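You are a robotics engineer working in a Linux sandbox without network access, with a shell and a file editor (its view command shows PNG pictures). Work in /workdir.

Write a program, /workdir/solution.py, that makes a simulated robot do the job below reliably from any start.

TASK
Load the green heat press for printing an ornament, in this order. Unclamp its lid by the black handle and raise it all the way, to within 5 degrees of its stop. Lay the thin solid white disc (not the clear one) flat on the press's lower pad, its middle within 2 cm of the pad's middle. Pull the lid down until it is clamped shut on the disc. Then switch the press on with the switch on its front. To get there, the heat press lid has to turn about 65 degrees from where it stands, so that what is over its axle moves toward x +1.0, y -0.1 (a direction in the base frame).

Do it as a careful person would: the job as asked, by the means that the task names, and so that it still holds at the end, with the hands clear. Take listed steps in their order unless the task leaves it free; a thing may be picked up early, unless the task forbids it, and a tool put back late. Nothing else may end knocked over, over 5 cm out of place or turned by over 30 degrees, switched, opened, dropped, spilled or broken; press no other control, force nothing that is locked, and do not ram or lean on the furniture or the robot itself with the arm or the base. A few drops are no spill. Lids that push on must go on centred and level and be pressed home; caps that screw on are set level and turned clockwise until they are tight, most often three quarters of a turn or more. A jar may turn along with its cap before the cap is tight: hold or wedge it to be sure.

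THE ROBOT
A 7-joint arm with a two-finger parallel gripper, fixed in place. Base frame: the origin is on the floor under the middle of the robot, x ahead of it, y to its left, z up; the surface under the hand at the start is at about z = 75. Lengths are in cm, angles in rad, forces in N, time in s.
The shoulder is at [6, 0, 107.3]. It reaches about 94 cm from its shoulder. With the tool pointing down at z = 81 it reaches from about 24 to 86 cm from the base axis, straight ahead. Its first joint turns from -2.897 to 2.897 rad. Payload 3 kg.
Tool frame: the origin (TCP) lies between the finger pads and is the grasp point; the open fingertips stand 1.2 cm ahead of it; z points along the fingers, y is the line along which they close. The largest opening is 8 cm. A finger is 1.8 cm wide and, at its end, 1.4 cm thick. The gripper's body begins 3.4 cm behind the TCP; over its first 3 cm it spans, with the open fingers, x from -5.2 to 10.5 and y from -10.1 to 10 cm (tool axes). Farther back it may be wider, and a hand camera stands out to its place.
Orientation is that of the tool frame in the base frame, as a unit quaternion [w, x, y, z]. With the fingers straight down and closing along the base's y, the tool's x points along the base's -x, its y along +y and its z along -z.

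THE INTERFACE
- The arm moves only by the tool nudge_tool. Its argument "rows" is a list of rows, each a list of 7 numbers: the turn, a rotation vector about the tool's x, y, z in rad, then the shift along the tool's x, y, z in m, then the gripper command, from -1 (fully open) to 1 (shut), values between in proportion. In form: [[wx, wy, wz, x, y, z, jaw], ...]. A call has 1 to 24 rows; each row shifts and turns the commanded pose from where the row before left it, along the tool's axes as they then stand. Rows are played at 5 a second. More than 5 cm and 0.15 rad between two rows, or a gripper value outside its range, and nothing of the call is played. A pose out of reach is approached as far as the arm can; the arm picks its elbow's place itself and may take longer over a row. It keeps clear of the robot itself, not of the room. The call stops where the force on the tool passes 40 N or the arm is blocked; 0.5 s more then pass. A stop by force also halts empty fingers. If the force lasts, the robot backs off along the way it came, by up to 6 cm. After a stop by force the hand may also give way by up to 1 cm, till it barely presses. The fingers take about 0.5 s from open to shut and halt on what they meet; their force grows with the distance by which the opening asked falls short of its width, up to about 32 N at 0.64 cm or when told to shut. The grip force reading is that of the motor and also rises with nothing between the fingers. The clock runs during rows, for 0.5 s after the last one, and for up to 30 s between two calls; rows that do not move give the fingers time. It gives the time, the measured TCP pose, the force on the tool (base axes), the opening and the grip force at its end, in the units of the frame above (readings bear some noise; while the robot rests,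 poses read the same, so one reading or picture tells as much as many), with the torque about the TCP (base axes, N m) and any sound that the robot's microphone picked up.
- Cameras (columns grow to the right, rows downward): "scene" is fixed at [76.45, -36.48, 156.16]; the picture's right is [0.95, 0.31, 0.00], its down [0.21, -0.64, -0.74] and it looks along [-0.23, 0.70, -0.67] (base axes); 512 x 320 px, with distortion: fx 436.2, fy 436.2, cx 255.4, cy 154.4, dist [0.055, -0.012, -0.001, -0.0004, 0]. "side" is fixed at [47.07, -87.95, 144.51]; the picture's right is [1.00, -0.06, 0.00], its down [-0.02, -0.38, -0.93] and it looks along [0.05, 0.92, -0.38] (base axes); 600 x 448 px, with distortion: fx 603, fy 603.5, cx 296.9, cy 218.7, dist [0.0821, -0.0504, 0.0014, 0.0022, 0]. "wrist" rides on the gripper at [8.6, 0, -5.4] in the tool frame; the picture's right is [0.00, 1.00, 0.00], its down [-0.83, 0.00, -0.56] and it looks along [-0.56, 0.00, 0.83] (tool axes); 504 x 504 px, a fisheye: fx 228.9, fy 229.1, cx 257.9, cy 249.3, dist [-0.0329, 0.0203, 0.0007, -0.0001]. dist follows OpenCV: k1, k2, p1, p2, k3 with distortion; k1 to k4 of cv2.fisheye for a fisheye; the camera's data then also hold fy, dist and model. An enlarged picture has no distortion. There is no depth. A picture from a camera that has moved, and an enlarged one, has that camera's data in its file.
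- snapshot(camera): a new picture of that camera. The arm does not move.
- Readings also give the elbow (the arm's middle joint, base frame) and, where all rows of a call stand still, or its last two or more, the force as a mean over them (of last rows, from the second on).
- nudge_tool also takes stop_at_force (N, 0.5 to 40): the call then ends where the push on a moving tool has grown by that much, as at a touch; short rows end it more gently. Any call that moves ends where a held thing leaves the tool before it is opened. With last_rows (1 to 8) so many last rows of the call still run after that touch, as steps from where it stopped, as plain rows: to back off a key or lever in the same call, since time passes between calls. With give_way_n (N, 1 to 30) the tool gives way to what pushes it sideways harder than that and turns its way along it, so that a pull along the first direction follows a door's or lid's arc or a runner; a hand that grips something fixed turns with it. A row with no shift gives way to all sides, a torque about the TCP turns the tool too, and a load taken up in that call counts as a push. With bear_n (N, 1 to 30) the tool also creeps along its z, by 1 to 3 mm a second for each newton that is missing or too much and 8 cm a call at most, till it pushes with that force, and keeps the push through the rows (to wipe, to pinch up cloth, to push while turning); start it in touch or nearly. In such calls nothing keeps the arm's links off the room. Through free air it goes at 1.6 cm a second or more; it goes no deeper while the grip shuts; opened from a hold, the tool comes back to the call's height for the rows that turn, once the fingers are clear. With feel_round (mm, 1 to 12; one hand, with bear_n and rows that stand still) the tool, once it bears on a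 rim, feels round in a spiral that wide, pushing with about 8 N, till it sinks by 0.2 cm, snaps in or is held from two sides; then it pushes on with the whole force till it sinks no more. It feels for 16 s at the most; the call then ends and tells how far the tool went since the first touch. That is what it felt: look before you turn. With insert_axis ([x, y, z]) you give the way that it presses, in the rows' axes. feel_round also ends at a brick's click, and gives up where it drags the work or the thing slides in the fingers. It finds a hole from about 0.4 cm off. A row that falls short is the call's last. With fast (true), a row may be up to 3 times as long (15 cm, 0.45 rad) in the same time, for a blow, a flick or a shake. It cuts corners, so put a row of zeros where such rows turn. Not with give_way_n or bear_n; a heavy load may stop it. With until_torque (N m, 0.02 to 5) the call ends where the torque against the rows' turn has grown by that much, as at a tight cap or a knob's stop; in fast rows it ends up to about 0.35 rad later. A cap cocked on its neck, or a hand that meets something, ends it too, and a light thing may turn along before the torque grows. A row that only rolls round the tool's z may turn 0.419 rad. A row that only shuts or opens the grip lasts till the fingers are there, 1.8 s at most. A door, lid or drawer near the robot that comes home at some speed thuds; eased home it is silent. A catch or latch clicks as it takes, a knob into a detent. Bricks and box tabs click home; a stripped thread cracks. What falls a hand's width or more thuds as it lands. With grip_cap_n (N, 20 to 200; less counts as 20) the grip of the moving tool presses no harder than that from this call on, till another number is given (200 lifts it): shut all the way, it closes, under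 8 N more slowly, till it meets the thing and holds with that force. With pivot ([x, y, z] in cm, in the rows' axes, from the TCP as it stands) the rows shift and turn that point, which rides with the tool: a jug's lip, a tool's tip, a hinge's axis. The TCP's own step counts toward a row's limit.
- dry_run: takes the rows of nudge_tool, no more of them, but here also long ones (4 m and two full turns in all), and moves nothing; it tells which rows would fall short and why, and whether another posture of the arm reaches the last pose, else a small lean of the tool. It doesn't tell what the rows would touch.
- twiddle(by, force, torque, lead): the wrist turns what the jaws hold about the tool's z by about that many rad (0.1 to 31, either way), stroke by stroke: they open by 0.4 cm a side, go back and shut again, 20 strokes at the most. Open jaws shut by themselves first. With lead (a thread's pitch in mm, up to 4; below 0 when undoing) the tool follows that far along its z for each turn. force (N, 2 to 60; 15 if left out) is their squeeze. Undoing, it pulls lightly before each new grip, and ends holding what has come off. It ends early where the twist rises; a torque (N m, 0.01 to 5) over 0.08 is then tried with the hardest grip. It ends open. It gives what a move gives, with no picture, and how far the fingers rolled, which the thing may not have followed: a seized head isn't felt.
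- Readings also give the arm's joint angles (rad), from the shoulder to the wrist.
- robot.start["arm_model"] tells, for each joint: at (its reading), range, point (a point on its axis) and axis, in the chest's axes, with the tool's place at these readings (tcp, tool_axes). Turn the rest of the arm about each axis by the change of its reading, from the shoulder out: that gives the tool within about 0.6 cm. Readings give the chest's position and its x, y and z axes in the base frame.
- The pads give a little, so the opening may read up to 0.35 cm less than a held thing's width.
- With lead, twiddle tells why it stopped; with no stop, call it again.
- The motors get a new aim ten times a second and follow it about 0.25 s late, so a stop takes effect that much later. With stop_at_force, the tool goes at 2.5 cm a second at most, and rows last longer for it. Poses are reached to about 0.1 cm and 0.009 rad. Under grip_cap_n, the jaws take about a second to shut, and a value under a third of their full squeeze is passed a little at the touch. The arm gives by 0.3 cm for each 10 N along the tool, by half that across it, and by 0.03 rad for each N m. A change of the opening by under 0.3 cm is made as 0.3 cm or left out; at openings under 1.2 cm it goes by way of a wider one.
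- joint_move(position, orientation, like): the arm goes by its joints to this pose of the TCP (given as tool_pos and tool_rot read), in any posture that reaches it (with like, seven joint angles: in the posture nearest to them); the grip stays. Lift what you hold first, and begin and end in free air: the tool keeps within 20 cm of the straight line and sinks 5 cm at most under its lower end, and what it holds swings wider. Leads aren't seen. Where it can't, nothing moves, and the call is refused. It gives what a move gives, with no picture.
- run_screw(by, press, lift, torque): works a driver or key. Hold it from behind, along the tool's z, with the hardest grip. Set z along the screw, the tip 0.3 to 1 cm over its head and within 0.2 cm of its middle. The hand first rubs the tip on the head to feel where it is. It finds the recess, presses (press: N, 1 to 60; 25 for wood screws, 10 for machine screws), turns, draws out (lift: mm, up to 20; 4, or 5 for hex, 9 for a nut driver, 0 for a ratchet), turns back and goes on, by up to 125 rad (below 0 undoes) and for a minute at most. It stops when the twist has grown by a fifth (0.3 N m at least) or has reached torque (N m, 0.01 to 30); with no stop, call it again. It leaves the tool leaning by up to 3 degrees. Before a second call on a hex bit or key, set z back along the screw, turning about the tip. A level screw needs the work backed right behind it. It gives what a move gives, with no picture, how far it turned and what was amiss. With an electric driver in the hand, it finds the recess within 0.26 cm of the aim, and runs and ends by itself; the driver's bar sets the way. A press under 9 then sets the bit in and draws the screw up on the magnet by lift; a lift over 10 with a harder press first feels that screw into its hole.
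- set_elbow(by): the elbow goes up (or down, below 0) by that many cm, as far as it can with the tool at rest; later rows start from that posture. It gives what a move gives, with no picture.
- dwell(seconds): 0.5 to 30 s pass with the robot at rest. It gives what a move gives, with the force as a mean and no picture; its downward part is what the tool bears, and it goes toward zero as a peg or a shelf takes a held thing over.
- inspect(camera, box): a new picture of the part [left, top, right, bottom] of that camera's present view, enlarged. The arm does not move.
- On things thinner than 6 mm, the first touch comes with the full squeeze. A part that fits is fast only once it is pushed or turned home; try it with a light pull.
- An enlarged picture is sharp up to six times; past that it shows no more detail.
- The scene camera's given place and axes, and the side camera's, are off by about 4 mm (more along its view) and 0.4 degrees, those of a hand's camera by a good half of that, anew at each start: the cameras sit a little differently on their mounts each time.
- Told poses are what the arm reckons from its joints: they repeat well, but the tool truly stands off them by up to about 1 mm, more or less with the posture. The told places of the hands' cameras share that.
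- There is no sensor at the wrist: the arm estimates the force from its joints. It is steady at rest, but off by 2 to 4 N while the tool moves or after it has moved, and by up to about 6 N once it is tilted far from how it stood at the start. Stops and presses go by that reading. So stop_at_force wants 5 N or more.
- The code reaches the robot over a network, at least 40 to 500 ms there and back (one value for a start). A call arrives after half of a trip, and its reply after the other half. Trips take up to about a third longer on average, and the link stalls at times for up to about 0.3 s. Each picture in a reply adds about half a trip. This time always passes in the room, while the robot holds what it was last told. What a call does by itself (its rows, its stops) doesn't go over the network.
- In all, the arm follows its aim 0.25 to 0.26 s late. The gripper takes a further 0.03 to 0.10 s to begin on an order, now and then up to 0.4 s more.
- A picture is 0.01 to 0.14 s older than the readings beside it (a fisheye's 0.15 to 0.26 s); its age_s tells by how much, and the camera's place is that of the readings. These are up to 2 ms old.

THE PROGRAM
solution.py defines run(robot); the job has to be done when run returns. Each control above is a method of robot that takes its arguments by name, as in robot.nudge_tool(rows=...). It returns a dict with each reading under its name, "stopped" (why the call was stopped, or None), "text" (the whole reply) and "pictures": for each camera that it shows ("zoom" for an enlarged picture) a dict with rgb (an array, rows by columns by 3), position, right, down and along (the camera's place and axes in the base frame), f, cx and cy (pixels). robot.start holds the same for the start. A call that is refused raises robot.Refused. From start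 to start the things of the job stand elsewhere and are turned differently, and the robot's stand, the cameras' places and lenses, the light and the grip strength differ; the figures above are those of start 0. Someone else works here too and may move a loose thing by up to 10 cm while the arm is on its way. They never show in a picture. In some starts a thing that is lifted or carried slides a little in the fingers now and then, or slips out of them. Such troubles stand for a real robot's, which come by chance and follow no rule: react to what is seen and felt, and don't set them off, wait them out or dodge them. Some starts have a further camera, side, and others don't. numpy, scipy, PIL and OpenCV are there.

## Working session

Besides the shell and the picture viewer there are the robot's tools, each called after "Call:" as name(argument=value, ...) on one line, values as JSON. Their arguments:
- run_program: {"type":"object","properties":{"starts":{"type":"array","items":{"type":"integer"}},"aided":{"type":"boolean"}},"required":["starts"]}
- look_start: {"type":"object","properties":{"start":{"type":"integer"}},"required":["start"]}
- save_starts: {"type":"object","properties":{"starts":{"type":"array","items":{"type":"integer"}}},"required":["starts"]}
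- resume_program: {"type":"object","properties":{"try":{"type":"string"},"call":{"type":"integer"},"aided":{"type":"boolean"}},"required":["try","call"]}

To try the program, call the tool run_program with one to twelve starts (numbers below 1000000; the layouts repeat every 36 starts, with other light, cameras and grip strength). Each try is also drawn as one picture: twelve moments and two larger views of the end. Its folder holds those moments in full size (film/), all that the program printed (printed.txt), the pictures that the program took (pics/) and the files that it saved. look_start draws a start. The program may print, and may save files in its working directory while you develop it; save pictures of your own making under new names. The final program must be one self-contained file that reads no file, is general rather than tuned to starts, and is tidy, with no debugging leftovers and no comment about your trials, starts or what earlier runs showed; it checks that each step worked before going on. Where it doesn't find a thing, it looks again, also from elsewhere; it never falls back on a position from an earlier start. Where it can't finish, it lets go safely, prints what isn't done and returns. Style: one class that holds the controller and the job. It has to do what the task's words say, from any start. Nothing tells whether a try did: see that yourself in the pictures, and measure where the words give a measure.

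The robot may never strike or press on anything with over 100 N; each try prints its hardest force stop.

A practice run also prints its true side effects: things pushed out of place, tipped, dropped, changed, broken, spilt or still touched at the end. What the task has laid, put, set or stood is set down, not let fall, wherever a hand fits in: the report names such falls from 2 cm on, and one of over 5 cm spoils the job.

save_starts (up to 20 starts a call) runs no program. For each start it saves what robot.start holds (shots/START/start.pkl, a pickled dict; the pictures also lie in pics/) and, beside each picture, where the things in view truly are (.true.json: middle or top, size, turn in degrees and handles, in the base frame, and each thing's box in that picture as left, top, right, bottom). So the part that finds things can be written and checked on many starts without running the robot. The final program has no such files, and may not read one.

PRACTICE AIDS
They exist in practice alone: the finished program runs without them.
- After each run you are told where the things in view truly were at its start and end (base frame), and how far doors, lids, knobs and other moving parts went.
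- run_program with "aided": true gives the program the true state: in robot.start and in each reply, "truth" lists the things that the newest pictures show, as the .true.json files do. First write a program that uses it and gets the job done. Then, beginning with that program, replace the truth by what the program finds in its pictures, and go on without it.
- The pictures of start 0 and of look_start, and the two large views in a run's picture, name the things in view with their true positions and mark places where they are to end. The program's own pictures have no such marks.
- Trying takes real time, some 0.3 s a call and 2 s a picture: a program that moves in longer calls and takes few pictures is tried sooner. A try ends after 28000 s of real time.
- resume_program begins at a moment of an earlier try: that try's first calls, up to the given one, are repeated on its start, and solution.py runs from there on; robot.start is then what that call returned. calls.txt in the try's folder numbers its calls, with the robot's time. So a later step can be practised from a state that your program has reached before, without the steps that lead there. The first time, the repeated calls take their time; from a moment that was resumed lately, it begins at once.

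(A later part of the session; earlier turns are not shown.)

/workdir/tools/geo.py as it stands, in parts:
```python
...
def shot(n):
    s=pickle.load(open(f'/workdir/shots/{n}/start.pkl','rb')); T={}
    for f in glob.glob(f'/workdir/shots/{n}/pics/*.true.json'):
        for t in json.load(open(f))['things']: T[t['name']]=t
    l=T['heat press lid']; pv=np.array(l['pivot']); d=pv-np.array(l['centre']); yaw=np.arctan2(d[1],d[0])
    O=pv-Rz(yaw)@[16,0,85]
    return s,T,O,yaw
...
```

Call:
run_program(starts=[110,112,113,118,119,121,125,126,127,128,129,130])

```text
start 110: the program ran to its end; ended at 142 s after 75 calls; force stops 0; side effects: none; picture: runs/017_start110/film.png
truly, at the start (base frame, cm): heat press lid middle [73.6, 32.0, 84.0], turned to -0.0 degrees (shut 0.0, open 65.0); white print blank middle [39.8, 28.2, 75.1], turned 77.0 degrees; heat press switch middle [63.4, 27.7, 77.1], slid to 0.0 (shut 0.0, open 1.4); start key middle [78.0, 4.0, 98.7], slid to -0.0 (shut 0.0, open 0.2); engraver switch middle [73.3, -1.3, 95.0], slid to 0.0 (shut 0.0, open 1.4)
truly, at the end (base frame, cm): heat press lid middle [73.6, 31.9, 84.1], turned to 0.1 degrees (shut 0.0, open 65.0); white print blank middle [73.1, 31.4, 81.1], turned 78.0 degrees; heat press switch middle [63.3, 26.1, 77.1], slid to 1.4 (shut 0.0, open 1.4); heat press middle [79.0, 31.9, 81.2], turned -90.0 degrees; start key middle [78.0, 4.0, 98.7], slid to -0.0 (shut 0.0, open 0.2); engraver switch middle [73.3, -1.3, 95.0], slid to 0.0 (shut 0.0, open 1.4); laser engraver middle [84.0, 4.0, 86.8], turned -90.0 degrees; clear acrylic blank middle [64.5, -6.5, 75.1], turned -90.0 degrees; engraver drawer middle [81.5, 4.0, 78.1], slid to 0.0 (shut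 0.0, open 15.5)
truly, parts that move: heat press lid turns from 0 (shut) to 65 (open) degrees: -0 at the start, -0 to 65 on the way, 0.1 at the end; heat press switch slides from 0 (shut) to 14 (open) mm: 0 at the start, 0 to 14 on the way, 14 at the end; start key slides from 0 (shut) to 2 (open) mm: -0 at the start, -0 to -0 on the way, -0 at the end; engraver switch slides from 0 (shut) to 14 (open) mm: 0 at the start, 0 to 0 on the way, 0 at the end; engraver drawer slides from 0 (shut) to 155 (open) mm: 0 at the start, 0 to 0 on the way, 0 at the end; turntable switch slides from 0 (shut) to 14 (open) mm: 0 at the start, 0 to 0 on the way, 0 at the end; turntable plate turns from 0 (shut) to 360 (open) degrees: 0 at the start, 0 to 0 on the way, 0 at the end
The disc is clamped in the press and the press is on.

start 112: the program ran to its end; ended at 150 s after 76 calls; force stops 0; side effects: none; picture: runs/017_start112/film.png
truly, at the start (base frame, cm): heat press lid middle [73.6, 27.0, 84.0], turned to -0.0 degrees (shut 0.0, open 65.0); white print blank middle [42.4, 8.8, 75.1], turned -27.0 degrees; heat press switch middle [63.4, 22.7, 77.1], slid to 0.0 (shut 0.0, open 1.4); engraver switch middle [73.4, -6.3, 95.0], slid to 0.0 (shut 0.0, open 1.4); start key middle [78.0, -1.0, 98.7], slid to -0.0 (shut 0.0, open 0.2); laser engraver middle [84.0, -1.0, 86.8], turned -90.0 degrees; clear acrylic blank middle [64.5, -11.5, 75.1], turned -90.0 degrees
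truly, at the end (base frame, cm): heat press lid middle [73.6, 26.9, 84.1], turned to 0.1 degrees (shut 0.0, open 65.0); white print blank middle [73.0, 26.6, 81.1], turned -26.0 degrees; heat press switch middle [63.3, 21.2, 77.1], slid to 1.4 (shut 0.0, open 1.4); heat press middle [79.0, 27.0, 81.2], turned -90.0 degrees; start key middle [78.0, -1.0, 98.7], slid to -0.0 (shut 0.0, open 0.2); engraver switch middle [73.4, -6.3, 95.0], slid to 0.0 (shut 0.0, open 1.4); laser engraver middle [84.0, -1.0, 86.8], turned -90.0 degrees; clear acrylic blank middle [64.5, -11.5, 75.1], turned -90.0 degrees; engraver drawer middle [81.5, -1.0, 78.1], slid to 0.0 (shut 0.0, open 15.5)
truly, parts that move: heat press lid turns from 0 (shut) to 65 (open) degrees: -0 at the start, -0 to 65 on the way, 0.1 at the end; heat press switch slides from 0 (shut) to 14 (open) mm: 0 at the start, 0 to 14 on the way, 14 at the end; engraver switch slides from 0 (shut) to 14 (open) mm: 0 at the start, 0 to 0 on the way, 0 at the end; start key slides from 0 (shut) to 2 (open) mm: -0 at the start, -0 to -0 on the way, -0 at the end; engraver drawer slides from 0 (shut) to 155 (open) mm: 0 at the start, 0 to 0 on the way, 0 at the end; turntable switch slides from 0 (shut) to 14 (open) mm: 0 at the start, 0 to 0 on the way, 0 at the end; turntable plate turns from 0 (shut) to 360 (open) degrees: 0 at the start, 0 to 0 on the way, 0 at the end
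The disc is clamped in the press and the press is on.

start 113: the program ran to its end; ended at 144 s after 75 calls; force stops 0; side effects: none; picture: runs/017_start113/film.png
truly, at the start (base frame, cm): heat press lid middle [73.6, 37.0, 84.0], turned to -0.0 degrees (shut 0.0, open 65.0); white print blank middle [47.6, 18.0, 75.1], turned 163.0 degrees; heat press switch middle [63.4, 32.7, 77.1], slid to 0.0 (shut 0.0, open 1.4); engraver switch middle [73.4, 3.7, 95.0], slid to 0.0 (shut 0.0, open 1.4); start key middle [78.0, 9.0, 98.7], slid to -0.0 (shut 0.0, open 0.2); clear acrylic blank middle [64.5, -1.5, 75.1], turned -90.0 degrees; turntable switch middle [62.8, -14.3, 76.7], slid to 0.0 (shut 0.0, open 1.4); laser engraver middle [84.0, 9.0, 86.8], turned -90.0 degrees
truly, at the end (base frame, cm): heat press lid middle [73.6, 36.9, 84.1], turned to 0.1 degrees (shut 0.0, open 65.0); white print blank middle [72.8, 36.4, 81.1], turned 163.0 degrees; heat press switch middle [63.3, 31.1, 77.1], slid to 1.4 (shut 0.0, open 1.4); heat press middle [78.9, 36.9, 81.2], turned -90.0 degrees; start key middle [78.0, 9.0, 98.7], slid to -0.0 (shut 0.0, open 0.2); engraver switch middle [73.4, 3.7, 95.0], slid to 0.0 (shut 0.0, open 1.4); laser engraver middle [84.0, 9.0, 86.8], turned -90.0 degrees; clear acrylic blank middle [64.5, -1.5, 75.1], turned -90.0 degrees; engraver drawer middle [81.5, 9.0, 78.1], slid to 0.0 (shut 0.0, open 15.5)
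truly, parts that move: heat press lid turns from 0 (shut) to 65 (open) degrees: -0 at the start, -0 to 65 on the way, 0.1 at the end; heat press switch slides from 0 (shut) to 14 (open) mm: 0 at the start, 0 to 14 on the way, 14 at the end; engraver switch slides from 0 (shut) to 14 (open) mm: 0 at the start, 0 to 0 on the way, 0 at the end; start key slides from 0 (shut) to 2 (open) mm: -0 at the start, -0 to -0 on the way, -0 at the end; turntable switch slides from 0 (shut) to 14 (open) mm: 0 at the start, 0 to 0 on the way, 0 at the end; engraver drawer slides from 0 (shut) to 155 (open) mm: 0 at the start, 0 to 0 on the way, 0 at the end; turntable plate turns from 0 (shut) to 360 (open) degrees: 0 at the start, 0 to 0 on the way, 0 at the end
The disc is clamped in the press and the press is on.

start 118: the program ran to its end; ended at 143 s after 77 calls; force stops 0; side effects: none; picture: runs/017_start118/film.png
truly, at the start (base frame, cm): heat press lid middle [73.6, 32.0, 84.0], turned to -0.0 degrees (shut 0.0, open 65.0); white print blank middle [56.4, 18.7, 75.1], turned 15.0 degrees; heat press switch middle [63.4, 27.7, 77.1], slid to 0.0 (shut 0.0, open 1.4); start key middle [78.0, 4.0, 98.7], slid to -0.0 (shut 0.0, open 0.2); engraver switch middle [73.4, -1.3, 95.0], slid to 0.0 (shut 0.0, open 1.4)
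truly, at the end (base frame, cm): heat press lid middle [73.6, 31.9, 84.1], turned to 0.1 degrees (shut 0.0, open 65.0); white print blank middle [72.5, 31.3, 81.1], turned 14.0 degrees; heat press switch middle [63.3, 26.2, 77.1], slid to 1.4 (shut 0.0, open 1.4); heat press middle [79.0, 32.0, 81.2], turned -90.0 degrees; start key middle [78.0, 4.0, 98.7], slid to -0.0 (shut 0.0, open 0.2); engraver switch middle [73.4, -1.3, 95.0], slid to 0.0 (shut 0.0, open 1.4); laser engraver middle [84.0, 4.0, 86.8], turned -90.0 degrees; clear acrylic blank middle [64.5, -6.5, 75.1], turned -90.0 degrees; engraver drawer middle [81.5, 4.0, 78.1], slid to 0.0 (shut 0.0, open 15.5)
truly, parts that move: heat press lid turns from 0 (shut) to 65 (open) degrees: -0 at the start, -0 to 65 on the way, 0.1 at the end; heat press switch slides from 0 (shut) to 14 (open) mm: 0 at the start, 0 to 14 on the way, 14 at the end; start key slides from 0 (shut) to 2 (open) mm: -0 at the start, -0 to -0 on the way, -0 at the end; engraver switch slides from 0 (shut) to 14 (open) mm: 0 at the start, 0 to 0 on the way, 0 at the end; engraver drawer slides from 0 (shut) to 155 (open) mm: 0 at the start, 0 to 0 on the way, 0 at the end; turntable switch slides from 0 (shut) to 14 (open) mm: 0 at the start, 0 to 0 on the way, 0 at the end; turntable plate turns from 0 (shut) to 360 (open) degrees: 0 at the start, 0 to 0 on the way, 0 at the end
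The disc is clamped in the press and the press is on.

start 119: the program ran to its end; ended at 147 s after 80 calls; force stops 0; side effects: none; picture: runs/017_start119/film.png
truly, at the start (base frame, cm): heat press lid middle [73.6, 32.0, 84.0], turned to -0.0 degrees (shut 0.0, open 65.0); white print blank middle [41.2, -11.7, 75.1], turned 155.0 degrees; heat press switch middle [63.4, 27.7, 77.1], slid to 0.0 (shut 0.0, open 1.4); engraver switch middle [73.4, -1.3, 95.0], slid to 0.0 (shut 0.0, open 1.4); start key middle [78.0, 4.0, 98.7], slid to -0.0 (shut 0.0, open 0.2)
truly, at the end (base frame, cm): heat press lid middle [73.6, 32.0, 84.1], turned to 0.1 degrees (shut 0.0, open 65.0); white print blank middle [72.6, 31.7, 81.1], turned 151.0 degrees; heat press switch middle [63.3, 26.3, 77.1], slid to 1.4 (shut 0.0, open 1.4); heat press middle [79.0, 32.0, 81.2], turned -90.0 degrees; start key middle [78.0, 4.0, 98.7], slid to -0.0 (shut 0.0, open 0.2); engraver switch middle [73.4, -1.3, 95.0], slid to 0.0 (shut 0.0, open 1.4); laser engraver middle [84.0, 4.0, 86.8], turned -90.0 degrees; clear acrylic blank middle [64.5, -6.5, 75.1], turned -90.0 degrees; engraver drawer middle [81.5, 4.0, 78.1], slid to 0.0 (shut 0.0, open 15.5)
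truly, parts that move: heat press lid turns from 0 (shut) to 65 (open) degrees: -0 at the start, -0 to 65 on the way, 0.1 at the end; heat press switch slides from 0 (shut) to 14 (open) mm: 0 at the start, 0 to 14 on the way, 14 at the end; engraver switch slides from 0 (shut) to 14 (open) mm: 0 at the start, 0 to 0 on the way, 0 at the end; start key slides from 0 (shut) to 2 (open) mm: -0 at the start, -0 to -0 on the way, -0 at the end; engraver drawer slides from 0 (shut) to 155 (open) mm: 0 at the start, 0 to 0 on the way, 0 at the end; turntable switch slides from 0 (shut) to 14 (open) mm: 0 at the start, 0 to 0 on the way, 0 at the end; turntable plate turns from 0 (shut) to 360 (open) degrees: 0 at the start, 0 to 0 on the way, 0 at the end; kitchen scale tare button slides from 0 (shut) to 2 (open) mm: -0 at the start, -0 to -0 on the way, -0 at the end
The disc is clamped in the press and the press is on.

start 121: the program ran to its end; ended at 143 s after 76 calls; force stops 0; side effects: none; picture: runs/017_start121/film.png
truly, at the start (base frame, cm): heat press lid middle [68.6, 32.0, 84.0], turned to -0.0 degrees (shut 0.0, open 65.0); white print blank middle [43.9, 23.5, 75.1], turned -94.0 degrees; heat press switch middle [58.4, 27.7, 77.1], slid to 0.0 (shut 0.0, open 1.4); engraver switch middle [68.3, -1.3, 95.0], slid to 0.0 (shut 0.0, open 1.4); start key middle [73.0, 4.0, 98.7], slid to -0.0 (shut 0.0, open 0.2)
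truly, at the end (base frame, cm): heat press lid middle [68.6, 31.9, 84.1], turned to 0.1 degrees (shut 0.0, open 65.0); white print blank middle [67.7, 31.5, 81.1], turned -94.0 degrees; heat press switch middle [58.3, 26.2, 77.1], slid to 1.4 (shut 0.0, open 1.4); heat press middle [74.0, 31.9, 81.2], turned -90.0 degrees; start key middle [73.0, 4.0, 98.7], slid to -0.0 (shut 0.0, open 0.2); engraver switch middle [68.3, -1.3, 95.0], slid to 0.0 (shut 0.0, open 1.4); laser engraver middle [79.0, 4.0, 86.8], turned -90.0 degrees; clear acrylic blank middle [59.5, -6.5, 75.1], turned -90.0 degrees; engraver drawer middle [76.5, 4.0, 78.1], slid to 0.0 (shut 0.0, open 15.5)
truly, parts that move: heat press lid turns from 0 (shut) to 65 (open) degrees: -0 at the start, -0 to 65 on the way, 0.1 at the end; heat press switch slides from 0 (shut) to 14 (open) mm: 0 at the start, 0 to 14 on the way, 14 at the end; engraver switch slides from 0 (shut) to 14 (open) mm: 0 at the start, 0 to 0 on the way, 0 at the end; start key slides from 0 (shut) to 2 (open) mm: -0 at the start, -0 to -0 on the way, -0 at the end; engraver drawer slides from 0 (shut) to 155 (open) mm: 0 at the start, 0 to 0 on the way, 0 at the end; turntable switch slides from 0 (shut) to 14 (open) mm: 0 at the start, 0 to 0 on the way, 0 at the end; turntable plate turns from 0 (shut) to 360 (open) degrees: 0 at the start, 0 to 0 on the way, 0 at the end
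The disc is clamped in the press and the press is on.

start 125: the program ran to its end; ended at 73 s after 48 calls; force stops 0; side effects: none; picture: runs/017_start125/film.png
truly, at the start (base frame, cm): heat press lid middle [71.4, 29.0, 84.0], turned to -0.0 degrees (shut 0.0, open 65.0); white print blank middle [45.1, 0.0, 75.1], turned 8.0 degrees; heat press switch middle [61.4, 24.3, 77.1], slid to 0.0 (shut 0.0, open 1.4); engraver switch middle [73.3, -1.3, 95.0], slid to 0.0 (shut 0.0, open 1.4); start key middle [78.0, 4.0, 98.7], slid to -0.0 (shut 0.0, open 0.2)
truly, at the end (base frame, cm): heat press lid middle [71.4, 29.0, 84.0], turned to -0.0 degrees (shut 0.0, open 65.0); white print blank middle [45.1, 0.0, 75.1], turned 8.0 degrees; heat press switch middle [61.4, 24.3, 77.1], slid to 0.0 (shut 0.0, open 1.4)
truly, parts that move: heat press lid turns from 0 (shut) to 65 (open) degrees: -0 at the start, -0 to -0 on the way, -0 at the end; heat press switch slides from 0 (shut) to 14 (open) mm: 0 at the start, 0 to 0 on the way, 0 at the end; engraver switch slides from 0 (shut) to 14 (open) mm: 0 at the start, 0 to 0 on the way, 0 at the end; start key slides from 0 (shut) to 2 (open) mm: -0 at the start, -0 to -0 on the way, -0 at the end; engraver drawer slides from 0 (shut) to 155 (open) mm: 0 at the start, 0 to 0 on the way, 0 at the end
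Gave up: the lid did not open. Not done: raise the lid, lay the disc on the pad, clamp the lid, switch the press on.

start 126: the program ran to its end; ended at 146 s after 76 calls; force stops 0; side effects: none; picture: runs/017_start126/film.png
truly, at the start (base frame, cm): heat press lid middle [73.6, 37.0, 84.0], turned to -0.0 degrees (shut 0.0, open 65.0); white print blank middle [58.5, 32.1, 75.1], turned 52.0 degrees; heat press switch middle [63.4, 32.7, 77.1], slid to 0.0 (shut 0.0, open 1.4); engraver switch middle [73.4, 3.7, 95.0], slid to 0.0 (shut 0.0, open 1.4); start key middle [78.0, 9.0, 98.7], slid to -0.0 (shut 0.0, open 0.2); turntable switch middle [62.8, -14.3, 76.7], slid to 0.0 (shut 0.0, open 1.4); turntable plate middle [71.0, -15.0, 79.2], turned to 0.0 degrees (shut 0.0, open 360.0); clear acrylic blank middle [64.5, -1.5, 75.1], turned -90.0 degrees; display turntable middle [71.0, -15.0, 76.8], turned -90.0 degrees; laser engraver middle [84.0, 9.0, 86.8], turned -90.0 degrees
truly, at the end (base frame, cm): heat press lid middle [73.6, 37.0, 84.1], turned to 0.1 degrees (shut 0.0, open 65.0); white print blank middle [72.8, 36.6, 81.1], turned 53.0 degrees; heat press switch middle [63.4, 31.3, 77.1], slid to 1.4 (shut 0.0, open 1.4); heat press middle [79.0, 37.0, 81.2], turned -90.0 degrees; start key middle [78.0, 9.0, 98.7], slid to -0.0 (shut 0.0, open 0.2); engraver switch middle [73.4, 3.7, 95.0], slid to 0.0 (shut 0.0, open 1.4); laser engraver middle [84.0, 9.0, 86.8], turned -90.0 degrees; clear acrylic blank middle [64.5, -1.5, 75.1], turned -90.0 degrees; engraver drawer middle [81.5, 9.0, 78.1], slid to 0.0 (shut 0.0, open 15.5)
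truly, parts that move: heat press lid turns from 0 (shut) to 65 (open) degrees: -0 at the start, -0 to 65 on the way, 0.1 at the end; heat press switch slides from 0 (shut) to 14 (open) mm: 0 at the start, 0 to 14 on the way, 14 at the end; engraver switch slides from 0 (shut) to 14 (open) mm: 0 at the start, 0 to 0 on the way, 0 at the end; start key slides from 0 (shut) to 2 (open) mm: -0 at the start, -0 to -0 on the way, -0 at the end; turntable switch slides from 0 (shut) to 14 (open) mm: 0 at the start, 0 to 0 on the way, 0 at the end; turntable plate turns from 0 (shut) to 360 (open) degrees: 0 at the start, 0 to 0 on the way, 0 at the end; engraver drawer slides from 0 (shut) to 155 (open) mm: 0 at the start, 0 to 0 on the way, 0 at the end
The disc is clamped in the press and the press is on.

start 127: the program ran to its end; ended at 159 s after 81 calls; force stops 0; side effects: none; picture: runs/017_start127/film.png
truly, at the start (base frame, cm): heat press lid middle [68.6, 32.0, 84.0], turned to -0.0 degrees (shut 0.0, open 65.0); white print blank middle [34.9, 24.0, 75.1], turned -54.0 degrees; heat press switch middle [58.4, 27.7, 77.1], slid to 0.0 (shut 0.0, open 1.4); engraver switch middle [68.3, -1.3, 95.0], slid to 0.0 (shut 0.0, open 1.4); start key middle [73.0, 4.0, 98.7], slid to -0.0 (shut 0.0, open 0.2); laser engraver middle [79.0, 4.0, 86.8], turned -90.0 degrees; clear acrylic blank middle [59.5, -6.5, 75.1], turned -90.0 degrees; engraver drawer middle [76.5, 4.0, 78.1], slid to 0.0 (shut 0.0, open 15.5); turntable switch middle [57.8, -19.3, 76.7], slid to 0.0 (shut 0.0, open 1.4); turntable plate middle [66.0, -20.0, 79.2], turned to 0.0 degrees (shut 0.0, open 360.0)
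truly, at the end (base frame, cm): heat press lid middle [68.6, 31.9, 84.1], turned to 0.1 degrees (shut 0.0, open 65.0); white print blank middle [67.9, 31.5, 81.1], turned -52.0 degrees; heat press switch middle [58.3, 26.2, 77.1], slid to 1.4 (shut 0.0, open 1.4); heat press middle [74.0, 31.9, 81.2], turned -90.0 degrees; start key middle [73.0, 4.0, 98.7], slid to -0.0 (shut 0.0, open 0.2); engraver switch middle [68.3, -1.3, 95.0], slid to 0.0 (shut 0.0, open 1.4); laser engraver middle [79.0, 4.0, 86.8], turned -90.0 degrees; clear acrylic blank middle [59.5, -6.5, 75.1], turned -90.0 degrees; engraver drawer middle [76.5, 4.0, 78.1], slid to 0.0 (shut 0.0, open 15.5)
truly, parts that move: heat press lid turns from 0 (shut) to 65 (open) degrees: -0 at the start, -0 to 65 on the way, 0.1 at the end; heat press switch slides from 0 (shut) to 14 (open) mm: 0 at the start, 0 to 14 on the way, 14 at the end; engraver switch slides from 0 (shut) to 14 (open) mm: 0 at the start, 0 to 0 on the way, 0 at the end; start key slides from 0 (shut) to 2 (open) mm: -0 at the start, -0 to -0 on the way, -0 at the end; engraver drawer slides from 0 (shut) to 155 (open) mm: 0 at the start, 0 to 0 on the way, 0 at the end; turntable switch slides from 0 (shut) to 14 (open) mm: 0 at the start, 0 to 0 on the way, 0 at the end; turntable plate turns from 0 (shut) to 360 (open) degrees: 0 at the start, 0 to 0 on the way, 0 at the end
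The disc is clamped in the press and the press is on.

start 128: the program ran to its end; ended at 137 s after 76 calls; force stops 0; side effects: none; picture: runs/017_start128/film.png
truly, at the start (base frame, cm): heat press lid middle [73.6, 32.0, 84.0], turned to -0.0 degrees (shut 0.0, open 65.0); white print blank middle [52.6, 19.3, 75.1], turned -97.0 degrees; heat press switch middle [63.4, 27.7, 77.1], slid to 0.0 (shut 0.0, open 1.4); engraver switch middle [73.4, -1.3, 95.0], slid to 0.0 (shut 0.0, open 1.4); start key middle [78.0, 4.0, 98.7], slid to -0.0 (shut 0.0, open 0.2)
truly, at the end (base frame, cm): heat press lid middle [73.6, 32.0, 84.1], turned to 0.1 degrees (shut 0.0, open 65.0); white print blank middle [72.7, 31.5, 81.1], turned -97.0 degrees; heat press switch middle [63.3, 26.2, 77.1], slid to 1.4 (shut 0.0, open 1.4); heat press middle [79.0, 32.0, 81.2], turned -90.0 degrees; start key middle [78.0, 4.0, 98.7], slid to -0.0 (shut 0.0, open 0.2); engraver switch middle [73.4, -1.3, 95.0], slid to 0.0 (shut 0.0, open 1.4); laser engraver middle [84.0, 4.0, 86.8], turned -90.0 degrees; clear acrylic blank middle [64.5, -6.5, 75.1], turned -90.0 degrees; engraver drawer middle [81.5, 4.0, 78.1], slid to 0.0 (shut 0.0, open 15.5)
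truly, parts that move: heat press lid turns from 0 (shut) to 65 (open) degrees: -0 at the start, -0 to 65 on the way, 0.1 at the end; heat press switch slides from 0 (shut) to 14 (open) mm: 0 at the start, 0 to 14 on the way, 14 at the end; engraver switch slides from 0 (shut) to 14 (open) mm: 0 at the start, 0 to 0 on the way, 0 at the end; start key slides from 0 (shut) to 2 (open) mm: -0 at the start, -0 to -0 on the way, -0 at the end; engraver drawer slides from 0 (shut) to 155 (open) mm: 0 at the start, 0 to 0 on the way, 0 at the end; turntable switch slides from 0 (shut) to 14 (open) mm: 0 at the start, 0 to 0 on the way, 0 at the end; turntable plate turns from 0 (shut) to 360 (open) degrees: 0 at the start, 0 to 0 on the way, 0 at the end
The disc is clamped in the press and the press is on.

start 129: the program ran to its end; ended at 144 s after 76 calls; force stops 0; side effects: none; picture: runs/017_start129/film.png
truly, at the start (base frame, cm): heat press lid middle [73.6, 37.0, 84.0], turned to -0.0 degrees (shut 0.0, open 65.0); white print blank middle [46.7, 3.2, 75.1], turned 158.0 degrees; heat press switch middle [63.4, 32.7, 77.1], slid to 0.0 (shut 0.0, open 1.4); start key middle [78.0, 9.0, 98.7], slid to -0.0 (shut 0.0, open 0.2); engraver switch middle [73.4, 3.7, 95.0], slid to 0.0 (shut 0.0, open 1.4)
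truly, at the end (base frame, cm): heat press lid middle [73.6, 36.9, 84.1], turned to 0.1 degrees (shut 0.0, open 65.0); white print blank middle [72.6, 36.1, 81.1], turned 159.0 degrees; heat press switch middle [63.3, 31.1, 77.1], slid to 1.4 (shut 0.0, open 1.4); heat press middle [79.0, 36.9, 81.2], turned -90.0 degrees; start key middle [78.0, 9.0, 98.7], slid to -0.0 (shut 0.0, open 0.2); engraver switch middle [73.4, 3.7, 95.0], slid to 0.0 (shut 0.0, open 1.4); laser engraver middle [84.0, 9.0, 86.8], turned -90.0 degrees; clear acrylic blank middle [64.5, -1.5, 75.1], turned -90.0 degrees; engraver drawer middle [81.5, 9.0, 78.1], slid to 0.0 (shut 0.0, open 15.5)
truly, parts that move: heat press lid turns from 0 (shut) to 65 (open) degrees: -0 at the start, -0 to 65 on the way, 0.1 at the end; heat press switch slides from 0 (shut) to 14 (open) mm: 0 at the start, 0 to 14 on the way, 14 at the end; start key slides from 0 (shut) to 2 (open) mm: -0 at the start, -0 to -0 on the way, -0 at the end; engraver switch slides from 0 (shut) to 14 (open) mm: 0 at the start, 0 to 0 on the way, 0 at the end; engraver drawer slides from 0 (shut) to 155 (open) mm: 0 at the start, 0 to 0 on the way, 0 at the end; turntable switch slides from 0 (shut) to 14 (open) mm: 0 at the start, 0 to 0 on the way, 0 at the end; turntable plate turns from 0 (shut) to 360 (open) degrees: 0 at the start, 0 to 0 on the way, 0 at the end
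The disc is clamped in the press and the press is on.

start 130: the program ran to its end; ended at 167 s after 75 calls; force stops 0; side effects: none; picture: runs/017_start130/film.png
truly, at the start (base frame, cm): heat press lid middle [73.6, 32.0, 84.0], turned to -0.0 degrees (shut 0.0, open 65.0); white print blank middle [45.3, -7.8, 75.1], turned 59.0 degrees; heat press switch middle [63.4, 27.7, 77.1], slid to 0.0 (shut 0.0, open 1.4); engraver switch middle [73.3, -1.3, 95.0], slid to 0.0 (shut 0.0, open 1.4); start key middle [78.0, 4.0, 98.7], slid to -0.0 (shut 0.0, open 0.2)
truly, at the end (base frame, cm): heat press lid middle [73.6, 31.9, 84.1], turned to 0.1 degrees (shut 0.0, open 65.0); white print blank middle [72.9, 31.2, 81.1], turned 59.0 degrees; heat press switch middle [63.3, 26.1, 77.1], slid to 1.4 (shut 0.0, open 1.4); heat press middle [78.9, 31.9, 81.2], turned -90.0 degrees; start key middle [78.0, 4.0, 98.7], slid to -0.0 (shut 0.0, open 0.2); engraver switch middle [73.3, -1.3, 95.0], slid to 0.0 (shut 0.0, open 1.4); laser engraver middle [84.0, 4.0, 86.8], turned -90.0 degrees; clear acrylic blank middle [64.5, -6.5, 75.1], turned -90.0 degrees; engraver drawer middle [81.5, 4.0, 78.1], slid to 0.0 (shut 0.0, open 15.5)
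truly, parts that move: heat press lid turns from 0 (shut) to 65 (open) degrees: -0 at the start, -0 to 65 on the way, 0.1 at the end; heat press switch slides from 0 (shut) to 14 (open) mm: 0 at the start, 0 to 14 on the way, 14 at the end; engraver switch slides from 0 (shut) to 14 (open) mm: 0 at the start, 0 to 0 on the way, 0 at the end; start key slides from 0 (shut) to 2 (open) mm: -0 at the start, -0 to -0 on the way, -0 at the end; engraver drawer slides from 0 (shut) to 155 (open) mm: 0 at the start, 0 to 0 on the way, 0 at the end; turntable switch slides from 0 (shut) to 14 (open) mm: 0 at the start, 0 to 0 on the way, 0 at the end; turntable plate turns from 0 (shut) to 360 (open) degrees: 0 at the start, 0 to 0 on the way, 0 at the end; kitchen scale tare button slides from 0 (shut) to 2 (open) mm: -0 at the start, -0 to -0 on the way, -0 at the end
The disc is clamped in the press and the press is on.
```

```bash
cd /workdir && cut -c1-220 runs/017_start125/log.txt | head -50; ls runs/017_start125/pics | grep png
```

```text
   fit dark 2 [ 0.14 -0.15  0.16] 0.66
   fit yellow 3 [70.72 28.89  2.45] 0.73
  7   7.8 take_handle<open_lid     [-21.19  -0.01  92.77] F [ 1.  1. -3.] gap 6.01 elb [-77.   5. 107.]  
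   fit dark 2 [70.85 29.    2.45] 0.8
   fit yellow 1 [0.14] 0.75
  9   9.1 take_handle<open_lid     [-19.51  -0.28  92.35] F [-1.  3. -2.] gap 6.01 elb [-74.   5. 109.]  short
 10  10.5 take_handle<open_lid     [-18.19  -0.3   92.04] F [ 1.  3. -3.] gap 6.01 elb [-73.   6. 109.]  short
 11  11.9 set_gap<take_handle      [-18.19  -0.3   92.04] F [ 1.  3. -3.] gap 0.0 elb [-73.   6. 109.]  
 12  13.3 set_gap<leave_handle     [-18.19  -0.3   92.04] F [ 1.  3. -4.] gap 5.96 elb [-73.   6. 109.]  
 13  14.7 back_off<leave_handle    [-23.21  -0.2   93.5 ] F [ 1.  3. -3.] gap 5.96 elb [-79.   4. 110.]  short
 14  16.3 leave_handle<take_handle [-24.18  -3.47 102.58] F [ 1.  2. -3.] gap 7.96 elb [-77.  -9. 133.]  short
 15  19.8 overview<open_lid        [-26.05  -3.96 112.02] F [ 1.  1. -2.] gap 7.96 elb [-80. -21. 137.]  
   fit dark 2 [70.7  28.91  2.45] 0.86
   fit yellow 1 [0.03] 0.56
 17  24.2 take_handle<open_lid     [-21.11   0.06  92.77] F [-0.  3. -2.] gap 5.96 elb [-77.   5. 106.]  
   fit dark 2 [70.91 29.02  2.45] 0.82
   fit yellow 1 [0.18] 0.74
 19  25.5 take_handle<open_lid     [-20.04  -0.15  92.53] F [ 1.  2. -2.] gap 5.96 elb [-75.   5. 109.]  short
 20  26.9 take_handle<open_lid     [-18.7   -0.29  92.23] F [-1.  3. -3.] gap 5.96 elb [-74.   6. 109.]  short
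 21  28.4 set_gap<take_handle      [-18.7   -0.29  92.24] F [-1.  3. -2.] gap 0.0 elb [-74.   6. 109.]  
 22  29.6 set_gap<leave_handle     [-18.7   -0.29  92.24] F [-1.  3. -3.] gap 6.01 elb [-74.   6. 109.]  
 23  31.0 back_off<leave_handle    [-23.5   -0.21  93.58] F [-1.  1. -2.] gap 6.01 elb [-79.   4. 111.]  short
 24  32.4 leave_handle<take_handle [-24.34  -3.29 102.09] F [ 2. -0. -2.] gap 8.01 elb [-77.  -8. 132.]  short
 25  36.1 overview<open_lid        [-26.02  -3.92 111.97] F [ 1.  1. -1.] gap 8.01 elb [-79. -22. 137.]  
   fit dark 2 [70.7  28.91  2.45] 0.84
   fit yellow 1 [0.03] 0.53
 27  40.6 take_handle<open_lid     [-21.03   0.04  92.75] F [ 0.  1. -2.] gap 6.01 elb [-77.   5. 105.]  
   fit dark 2 [70.83 28.96  2.34] 0.82
   fit yellow 1 [0.14] 0.74
 29  42.1 take_handle<open_lid     [-18.13  -0.22  92.01] F [ 1.  1. -3.] gap 6.01 elb [-73.   6. 109.]  short
 30  43.5 take_handle<open_lid     [-16.78  -0.33  91.74] F [-1.  3. -3.] gap 6.01 elb [-72.   6. 108.]  short
 31  44.9 set_gap<take_handle      [-16.78  -0.33  91.74] F [-1.  3. -3.] gap 0.0 elb [-72.   6. 108.]  
 32  46.3 set_gap<leave_handle     [-16.78  -0.33  91.74] F [-1.  3. -3.] gap 5.96 elb [-72.   6. 108.]  
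 33  48.0 back_off<leave_handle    [-23.24  -0.2   93.52] F [-0.  3. -4.] gap 5.96 elb [-79.   3. 110.]  short
 34  49.5 leave_handle<take_handle [-24.15  -3.3  102.3 ] F [-0.  3. -3.] gap 7.96 elb [-77.  -9. 132.]  short
 35  53.1 overview<open_lid        [-25.97  -3.99 111.96] F [ 0.  3. -2.] gap 7.96 elb [-79. -21. 137.]  
   fit dark 2 [70.76 28.92  2.45] 0.83
   fit yellow 1 [0.03] 0.56
 37  57.6 take_handle<open_lid     [-21.02   0.03  92.75] F [ 1.  2. -4.] gap 5.96 elb [-77.   5. 106.]  
   fit dark 2 [70.87 29.    2.45] 0.83
   fit yellow 1 [0.18] 0.74
 39  58.9 take_handle<open_lid     [-19.11  -0.12  92.34] F [-2.  1. -4.] gap 5.96 elb [-74.   5. 109.]  short
 40  60.1 take_handle<open_lid     [-18.14  -0.21  92.08] F [-2.  2. -2.] gap 5.96 elb [-73.   6. 108.]  short
 41  61.5 set_gap<take_handle      [-18.14  -0.21  92.08] F [-2.  2. -2.] gap 0.0 elb [-73.   6. 108.]  
 42  63.0 set_gap<leave_handle     [-18.14  -0.21  92.08] F [-2.  2. -2.] gap 5.96 elb [-73.   6. 108.]  
 43  64.3 back_off<leave_handle    [-23.29  -0.12  93.56] F [-0.  2. -3.] gap 5.96 elb [-79.   4. 110.]  short
 44  65.9 leave_handle<take_handle [-24.22  -3.3  102.42] F [ 0.  2. -1.] gap 7.96 elb [-77.  -9. 133.]  short
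 45  69.4 overview<open_lid        [-26.11  -3.99 112.02] F [ 3.  2. -2.] gap 7.96 elb [-80. -21. 136.]  
   fit dark 2 [70.74 28.94  2.45] 0.85
   fit yellow 1 [-0.02] 0.55
000_scene.png
000_side.png
000_wrist.png
001_scene.png
002_wrist.png
003_side.png
005_zoom.png
006_zoom.png
009_zoom.png
019_zoom.png
021_zoom.png
032_zoom.png
034_zoom.png
045_zoom.png
047_zoom.png
058_zoom.png
```

View /workdir/runs/017_start125/film.png

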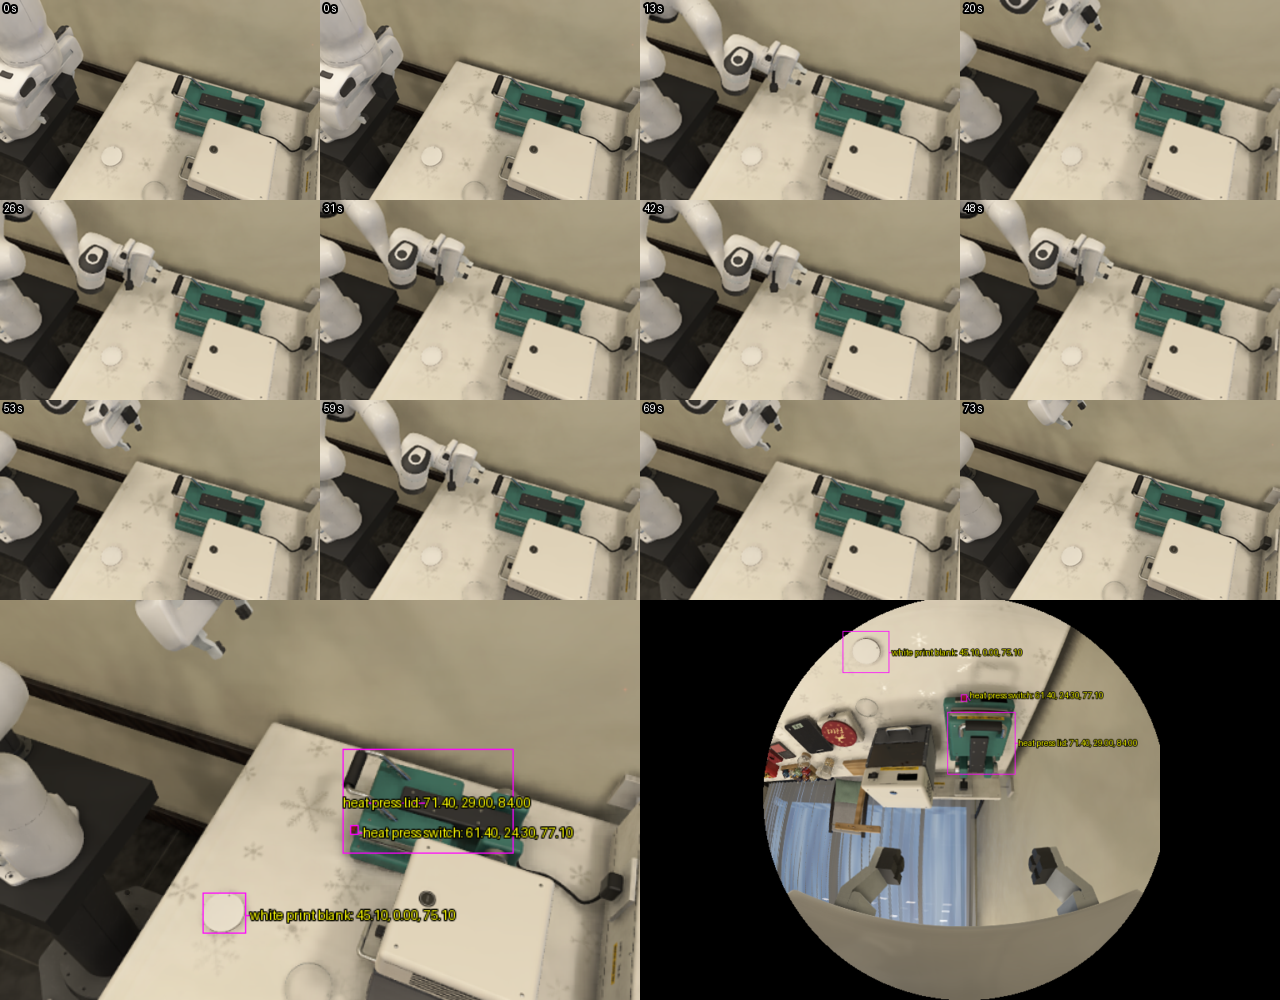

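```bash
cd /workdir && cat tools/ik.py; export PYTHONPATH=$PYTHONPATH:tools; python - <<'EOF'
import pickle,numpy as np,os
from geo import *
np.set_printoptions(suppress=True,linewidth=200)
for n in range(36):
    try: s,T,O,yaw=shot(n)
    except Exception as e: print(n,'-',e); continue
    print(n,np.round(s['tool_pos']),np.round(s['joint angles'],2),'sh',np.round(s['chest position'],1),'press',O[:2].round(0),round(np.degrees(yaw)),list(s['pictures']))
print(s['arm_model']); print([k for k in s])
EOF
grep -c short runs/017_*/log.txt
```

```text
from geo import *
M=shot(0)[0]['arm_model']; AT=np.array(M['at']); RG=np.array(M['range']); PT=np.array(M['point'])+[0,0,107.3]; AX=np.array(M['axis']); AX/=np.linalg.norm(AX,axis=1)[:,None]
TCP=np.array(M['tcp'])+[0,0,107.3]; TR=Rot.from_matrix(np.array(M['tool_axes']).T).as_matrix()
def fk(q):
    R=np.eye(3);t=np.zeros(3);P=[];A=[]
    for i in range(7):
        p=R@PT[i]+t;a=R@AX[i];P.append(p);A.append(a)
        Q=Rot.from_rotvec(a*(q[i]-AT[i])).as_matrix(); R=Q@R; t=Q@(t-p)+p
    return R@TCP+t,R@TR,np.array(P),np.array(A)
def ik(p,R,q,q3=0):
    q=np.array(q,float)
    for it in range(150):
        x,X,P,A=fk(q); e=np.r_[(p-x)/30,Rot.from_matrix(R@X.T).as_rotvec(),q3-q[2]]
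        J=np.vstack([np.cross(A,x-P).T/30,A.T,np.eye(7)[2]])
        d=np.linalg.solve(J.T@J+1e-4*np.eye(7),J.T@e); q+=d*min(1,.2/abs(d).max())
        if abs(e).max()<1e-4: break
    return q,abs(e).max()
0 [ 55.   5. 117.] [ 0.08 -0.22  0.02  2.05  0.01  1.31  0.09] sh [  0.    0.  107.3] press [76. 32.] -3 ['scene', 'wrist', 'side']
1 [ 38.  31. 121.] [ 0.7  -0.38  0.05  2.1   0.02  1.42  0.75] sh [ -0.    0.  107.3] press [73. 32.] 0 ['scene', 'wrist', 'side']
2 [ 38.  31. 112.] [ 0.74 -0.36  0.02  2.32  0.01  1.18  0.76] sh [  0.    0.  107.3] press [73. 32.] 0 ['scene', 'wrist', 'side']
3 [ 37.  -8. 113.] [-0.08 -0.78 -0.14  2.61 -0.11  1.31 -0.16] sh [ -0.   -0.  107.3] press [73. 37.] 0 ['scene', 'wrist', 'side']
4 [ 37.  31. 115.] [ 0.78 -0.37  0.01  2.25  0.    1.26  0.78] sh [ -0.    0.  107.3] press [73. 27.] 0 ['scene', 'wrist', 'side']
5 [ 46.   4. 113.] [ 0.06 -0.49  0.02  2.41  0.01  1.23  0.08] sh [ -0.   -0.  107.3] press [73. 37.] 0 ['scene', 'wrist', 'side']
6 [ 15.  38. 121.] [ 1.25 -0.53  0.06  2.24  0.03  1.43  1.3 ] sh [  0.   -0.  107.3] press [74. 40.] 6 ['scene', 'wrist', 'side']
7 [ 31.  29. 116.] [ 0.89 -0.54 -0.02  2.37 -0.01  1.31  0.87] sh [ -0.   -0.  107.3] press [73. 27.] 0 ['scene', 'wrist', 'side']
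8 [ 31.  21. 119.] [ 0.64 -0.73  0.03  2.42  0.02  1.45  0.66] sh [  0.    0.  107.3] press [66. 40.] -4 ['scene', 'wrist', 'side']
9 [-12. -52. 119.] [-1.87 -0.03 -0.03  1.81  0.    1.36 -1.9 ] sh [  0.    0.  107.3] press [ 31. -76.] -93 ['scene', 'wrist', 'side']
10 [ 40.  -8. 122.] [-0.09 -0.67 -0.1   2.32 -0.06  1.5  -0.16] sh [ -0.   -0.  107.3] press [73. 32.] 0 ['scene', 'wrist', 'side']
11 [ 48.   8. 112.] [ 0.16 -0.41  0.02  2.36  0.01  1.19  0.17] sh [  0.    0.  107.3] press [73. 32.] 0 ['scene', 'wrist', 'side']
12 [ 55. -10. 119.] [-0.16 -0.21 -0.04  2.   -0.01  1.35 -0.2 ] sh [ -0.    0.  107.3] press [74. 38.] -2 ['scene', 'wrist', 'side']
13 [ 47. -14. 122.] [-0.26 -0.39 -0.04  2.09 -0.02  1.44 -0.3 ] sh [ -0.    0.  107.3] press [68. 32.] 0 ['scene', 'wrist', 'side']
14 [ 45.  19. 113.] [ 0.46 -0.39  0.01  2.33  0.    1.2   0.46] sh [  0.    0.  107.3] press [80. 34.] 6 ['scene', 'wrist', 'side']
15 [ 44.  18. 121.] [ 0.38 -0.42  0.05  2.15  0.02  1.41  0.42] sh [ -0.   -0.  107.3] press [73. 39.] -3 ['scene', 'wrist', 'side']
16 [ 50.  -5. 114.] [-0.08 -0.35 -0.03  2.26 -0.01  1.24 -0.11] sh [ -0.    0.  107.3] press [ 82. -23.] -53 ['scene', 'wrist', 'side']
17 [ 44.  21. 122.] [ 0.44 -0.39  0.05  2.1   0.02  1.44  0.48] sh [ -0.    0.  107.3] press [71. 29.] 3 ['scene', 'wrist', 'side']
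18 [ 44.  21. 121.] [ 0.48 -0.4   0.03  2.14  0.01  1.4   0.5 ] sh [ -0.    0.  107.3] press [73. 37.] 0 ['scene', 'wrist', 'side']
19 [ 37.  11. 117.] [ 0.25 -0.75  0.08  2.48  0.05  1.41  0.3 ] sh [ -0.   -0.  107.3] press [68. 32.] 0 ['scene', 'wrist', 'side']
20 [ 41. -11. 118.] [-0.22 -0.63 -0.06  2.37 -0.04  1.4  -0.26] sh [ -0.   -0.  107.3] press [73. 32.] 0 ['scene', 'wrist', 'side']
21 [ 53.  -8. 122.] [-0.12 -0.26 -0.03  1.97 -0.01  1.44 -0.16] sh [  0.   -0.  107.3] press [73. 37.] 0 ['scene', 'wrist', 'side']
22 [ 47.   8. 119.] [ 0.14 -0.44  0.04  2.2   0.02  1.38  0.17] sh [  0.    0.  107.3] press [73. 32.] 0 ['scene', 'wrist', 'side']
23 [ 15.  38. 122.] [ 1.26 -0.52  0.05  2.21  0.03  1.46  1.3 ] sh [  0.    0.  107.3] press [73. 31.] -1 ['scene', 'wrist', 'side']
24 [ 17.  37. 117.] [ 1.22 -0.54  0.04  2.34  0.02  1.35  1.25] sh [ -0.    0.  107.3] press [68. 32.] 0 ['scene', 'wrist', 'side']
25 [ 36.  21. 113.] [ 0.6  -0.6   0.01  2.5   0.    1.24  0.61] sh [  0.    0.  107.3] press [25. 71.] 45 ['scene', 'wrist', 'side']
26 [ 37.  20. 120.] [ 0.49 -0.59  0.06  2.31  0.03  1.42  0.53] sh [  0.    0.  107.3] press [70. 28.] -4 ['scene', 'wrist', 'side']
27 [ 38.  -4. 113.] [ 0.01 -0.77 -0.1   2.6  -0.07  1.3  -0.05] sh [  0.   -0.  107.3] press [ 74. -29.] -45 ['scene', 'wrist', 'side']
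28 [ 39.  -5. 115.] [-0.09 -0.72 -0.05  2.53 -0.03  1.33 -0.11] sh [ -0.   -0.  107.3] press [78. 32.] 0 ['scene', 'wrist', 'side']
29 [ 36.  13. 120.] [ 0.28 -0.74  0.08  2.4   0.06  1.47  0.34] sh [ -0.    0.  107.3] press [78. 37.] 0 ['scene', 'wrist', 'side']
30 [ 41. -16. 112.] [-0.39 -0.56 -0.03  2.49 -0.01  1.21 -0.41] sh [  0.   -0.  107.3] press [78. 37.] 0 ['scene', 'wrist', 'side']
31 [ 34.  18. 118.] [ 0.48 -0.74  0.07  2.47  0.04  1.42  0.52] sh [  0.   -0.  107.3] press [73. 37.] 0 ['scene', 'wrist', 'side']
32 [ 40.  20. 117.] [ 0.49 -0.51  0.03  2.34  0.01  1.32  0.51] sh [  0.   -0.  107.3] press [75. 39.] -3 ['scene', 'wrist', 'side']
33 [ 40.   8. 122.] [ 0.09 -0.65  0.1   2.31  0.07  1.49  0.17] sh [  0.    0.  107.3] press [73. 37.] 0 ['scene', 'wrist', 'side']
34 [ 18.  37. 118.] [ 1.21 -0.55  0.04  2.33  0.02  1.35  1.24] sh [ -0.   -0.  107.3] press [75. 36.] -7 ['scene', 'wrist', 'side']
35 [ 35.  29. 115.] [ 0.76 -0.47  0.02  2.34  0.01  1.27  0.78] sh [ -0.   -0.  107.3] press [65. 34.] -5 ['scene', 'wrist', 'side']
{'at': [0.75887, -0.46932, 0.02234, 2.34468, 0.01012, 1.26781, 0.77545], 'range': [[-2.86234, 2.86234], [-1.72788, 1.72788], [-2.86234, 2.86234], [0.10472, 3.03687], [-2.86234, 2.86234], [-0.57596, 3.12414], [-3.64774, 2.07694]], 'point': [[6.0, 0.0, 0.0], [6.0, 0.0, 0.0], [-4.37, -9.83, 28.18], [0.84, -4.64, 31.91], [28.7, 22.8, 28.26], [28.7, 22.8, 28.26], [34.97, 28.95, 17.55]], 'axis': [[0.0, 0.0, 1.0], [-0.6881, 0.7257, 0.0], [-0.3282, -0.3112, 0.8919], [-0.7024, 0.7117, -0.0101], [0.6811, 0.6679, -0.3], [-0.7002, 0.7139, -0.0004], [-0.001, -0.0016, -1.0]], 'slides': [False, False, False, False, False, False, False], 'tcp': [34.96, 28.93, 7.55], 'tool_axes': [[-1.0, -0.0003, 0.001], [-0.0003, 1.0, -0.0016], [-0.001, -0.0016, -1.0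]]}
['stopped', 'text', 'time', 'tool_pos', 'tool_rot', 'wrist_force', 'ft_torque', 'finger_gap', 'grasp_force', 'joint angles', 'elbow', 'chest position', 'chest axes', 'pictures', 'arm_model']
runs/017_start110/log.txt:0
runs/017_start112/log.txt:0
runs/017_start113/log.txt:0
runs/017_start118/log.txt:0
runs/017_start119/log.txt:0
runs/017_start121/log.txt:0
runs/017_start125/log.txt:16
runs/017_start126/log.txt:0
runs/017_start127/log.txt:0
runs/017_start128/log.txt:0
runs/017_start129/log.txt:0
runs/017_start130/log.txt:0
```

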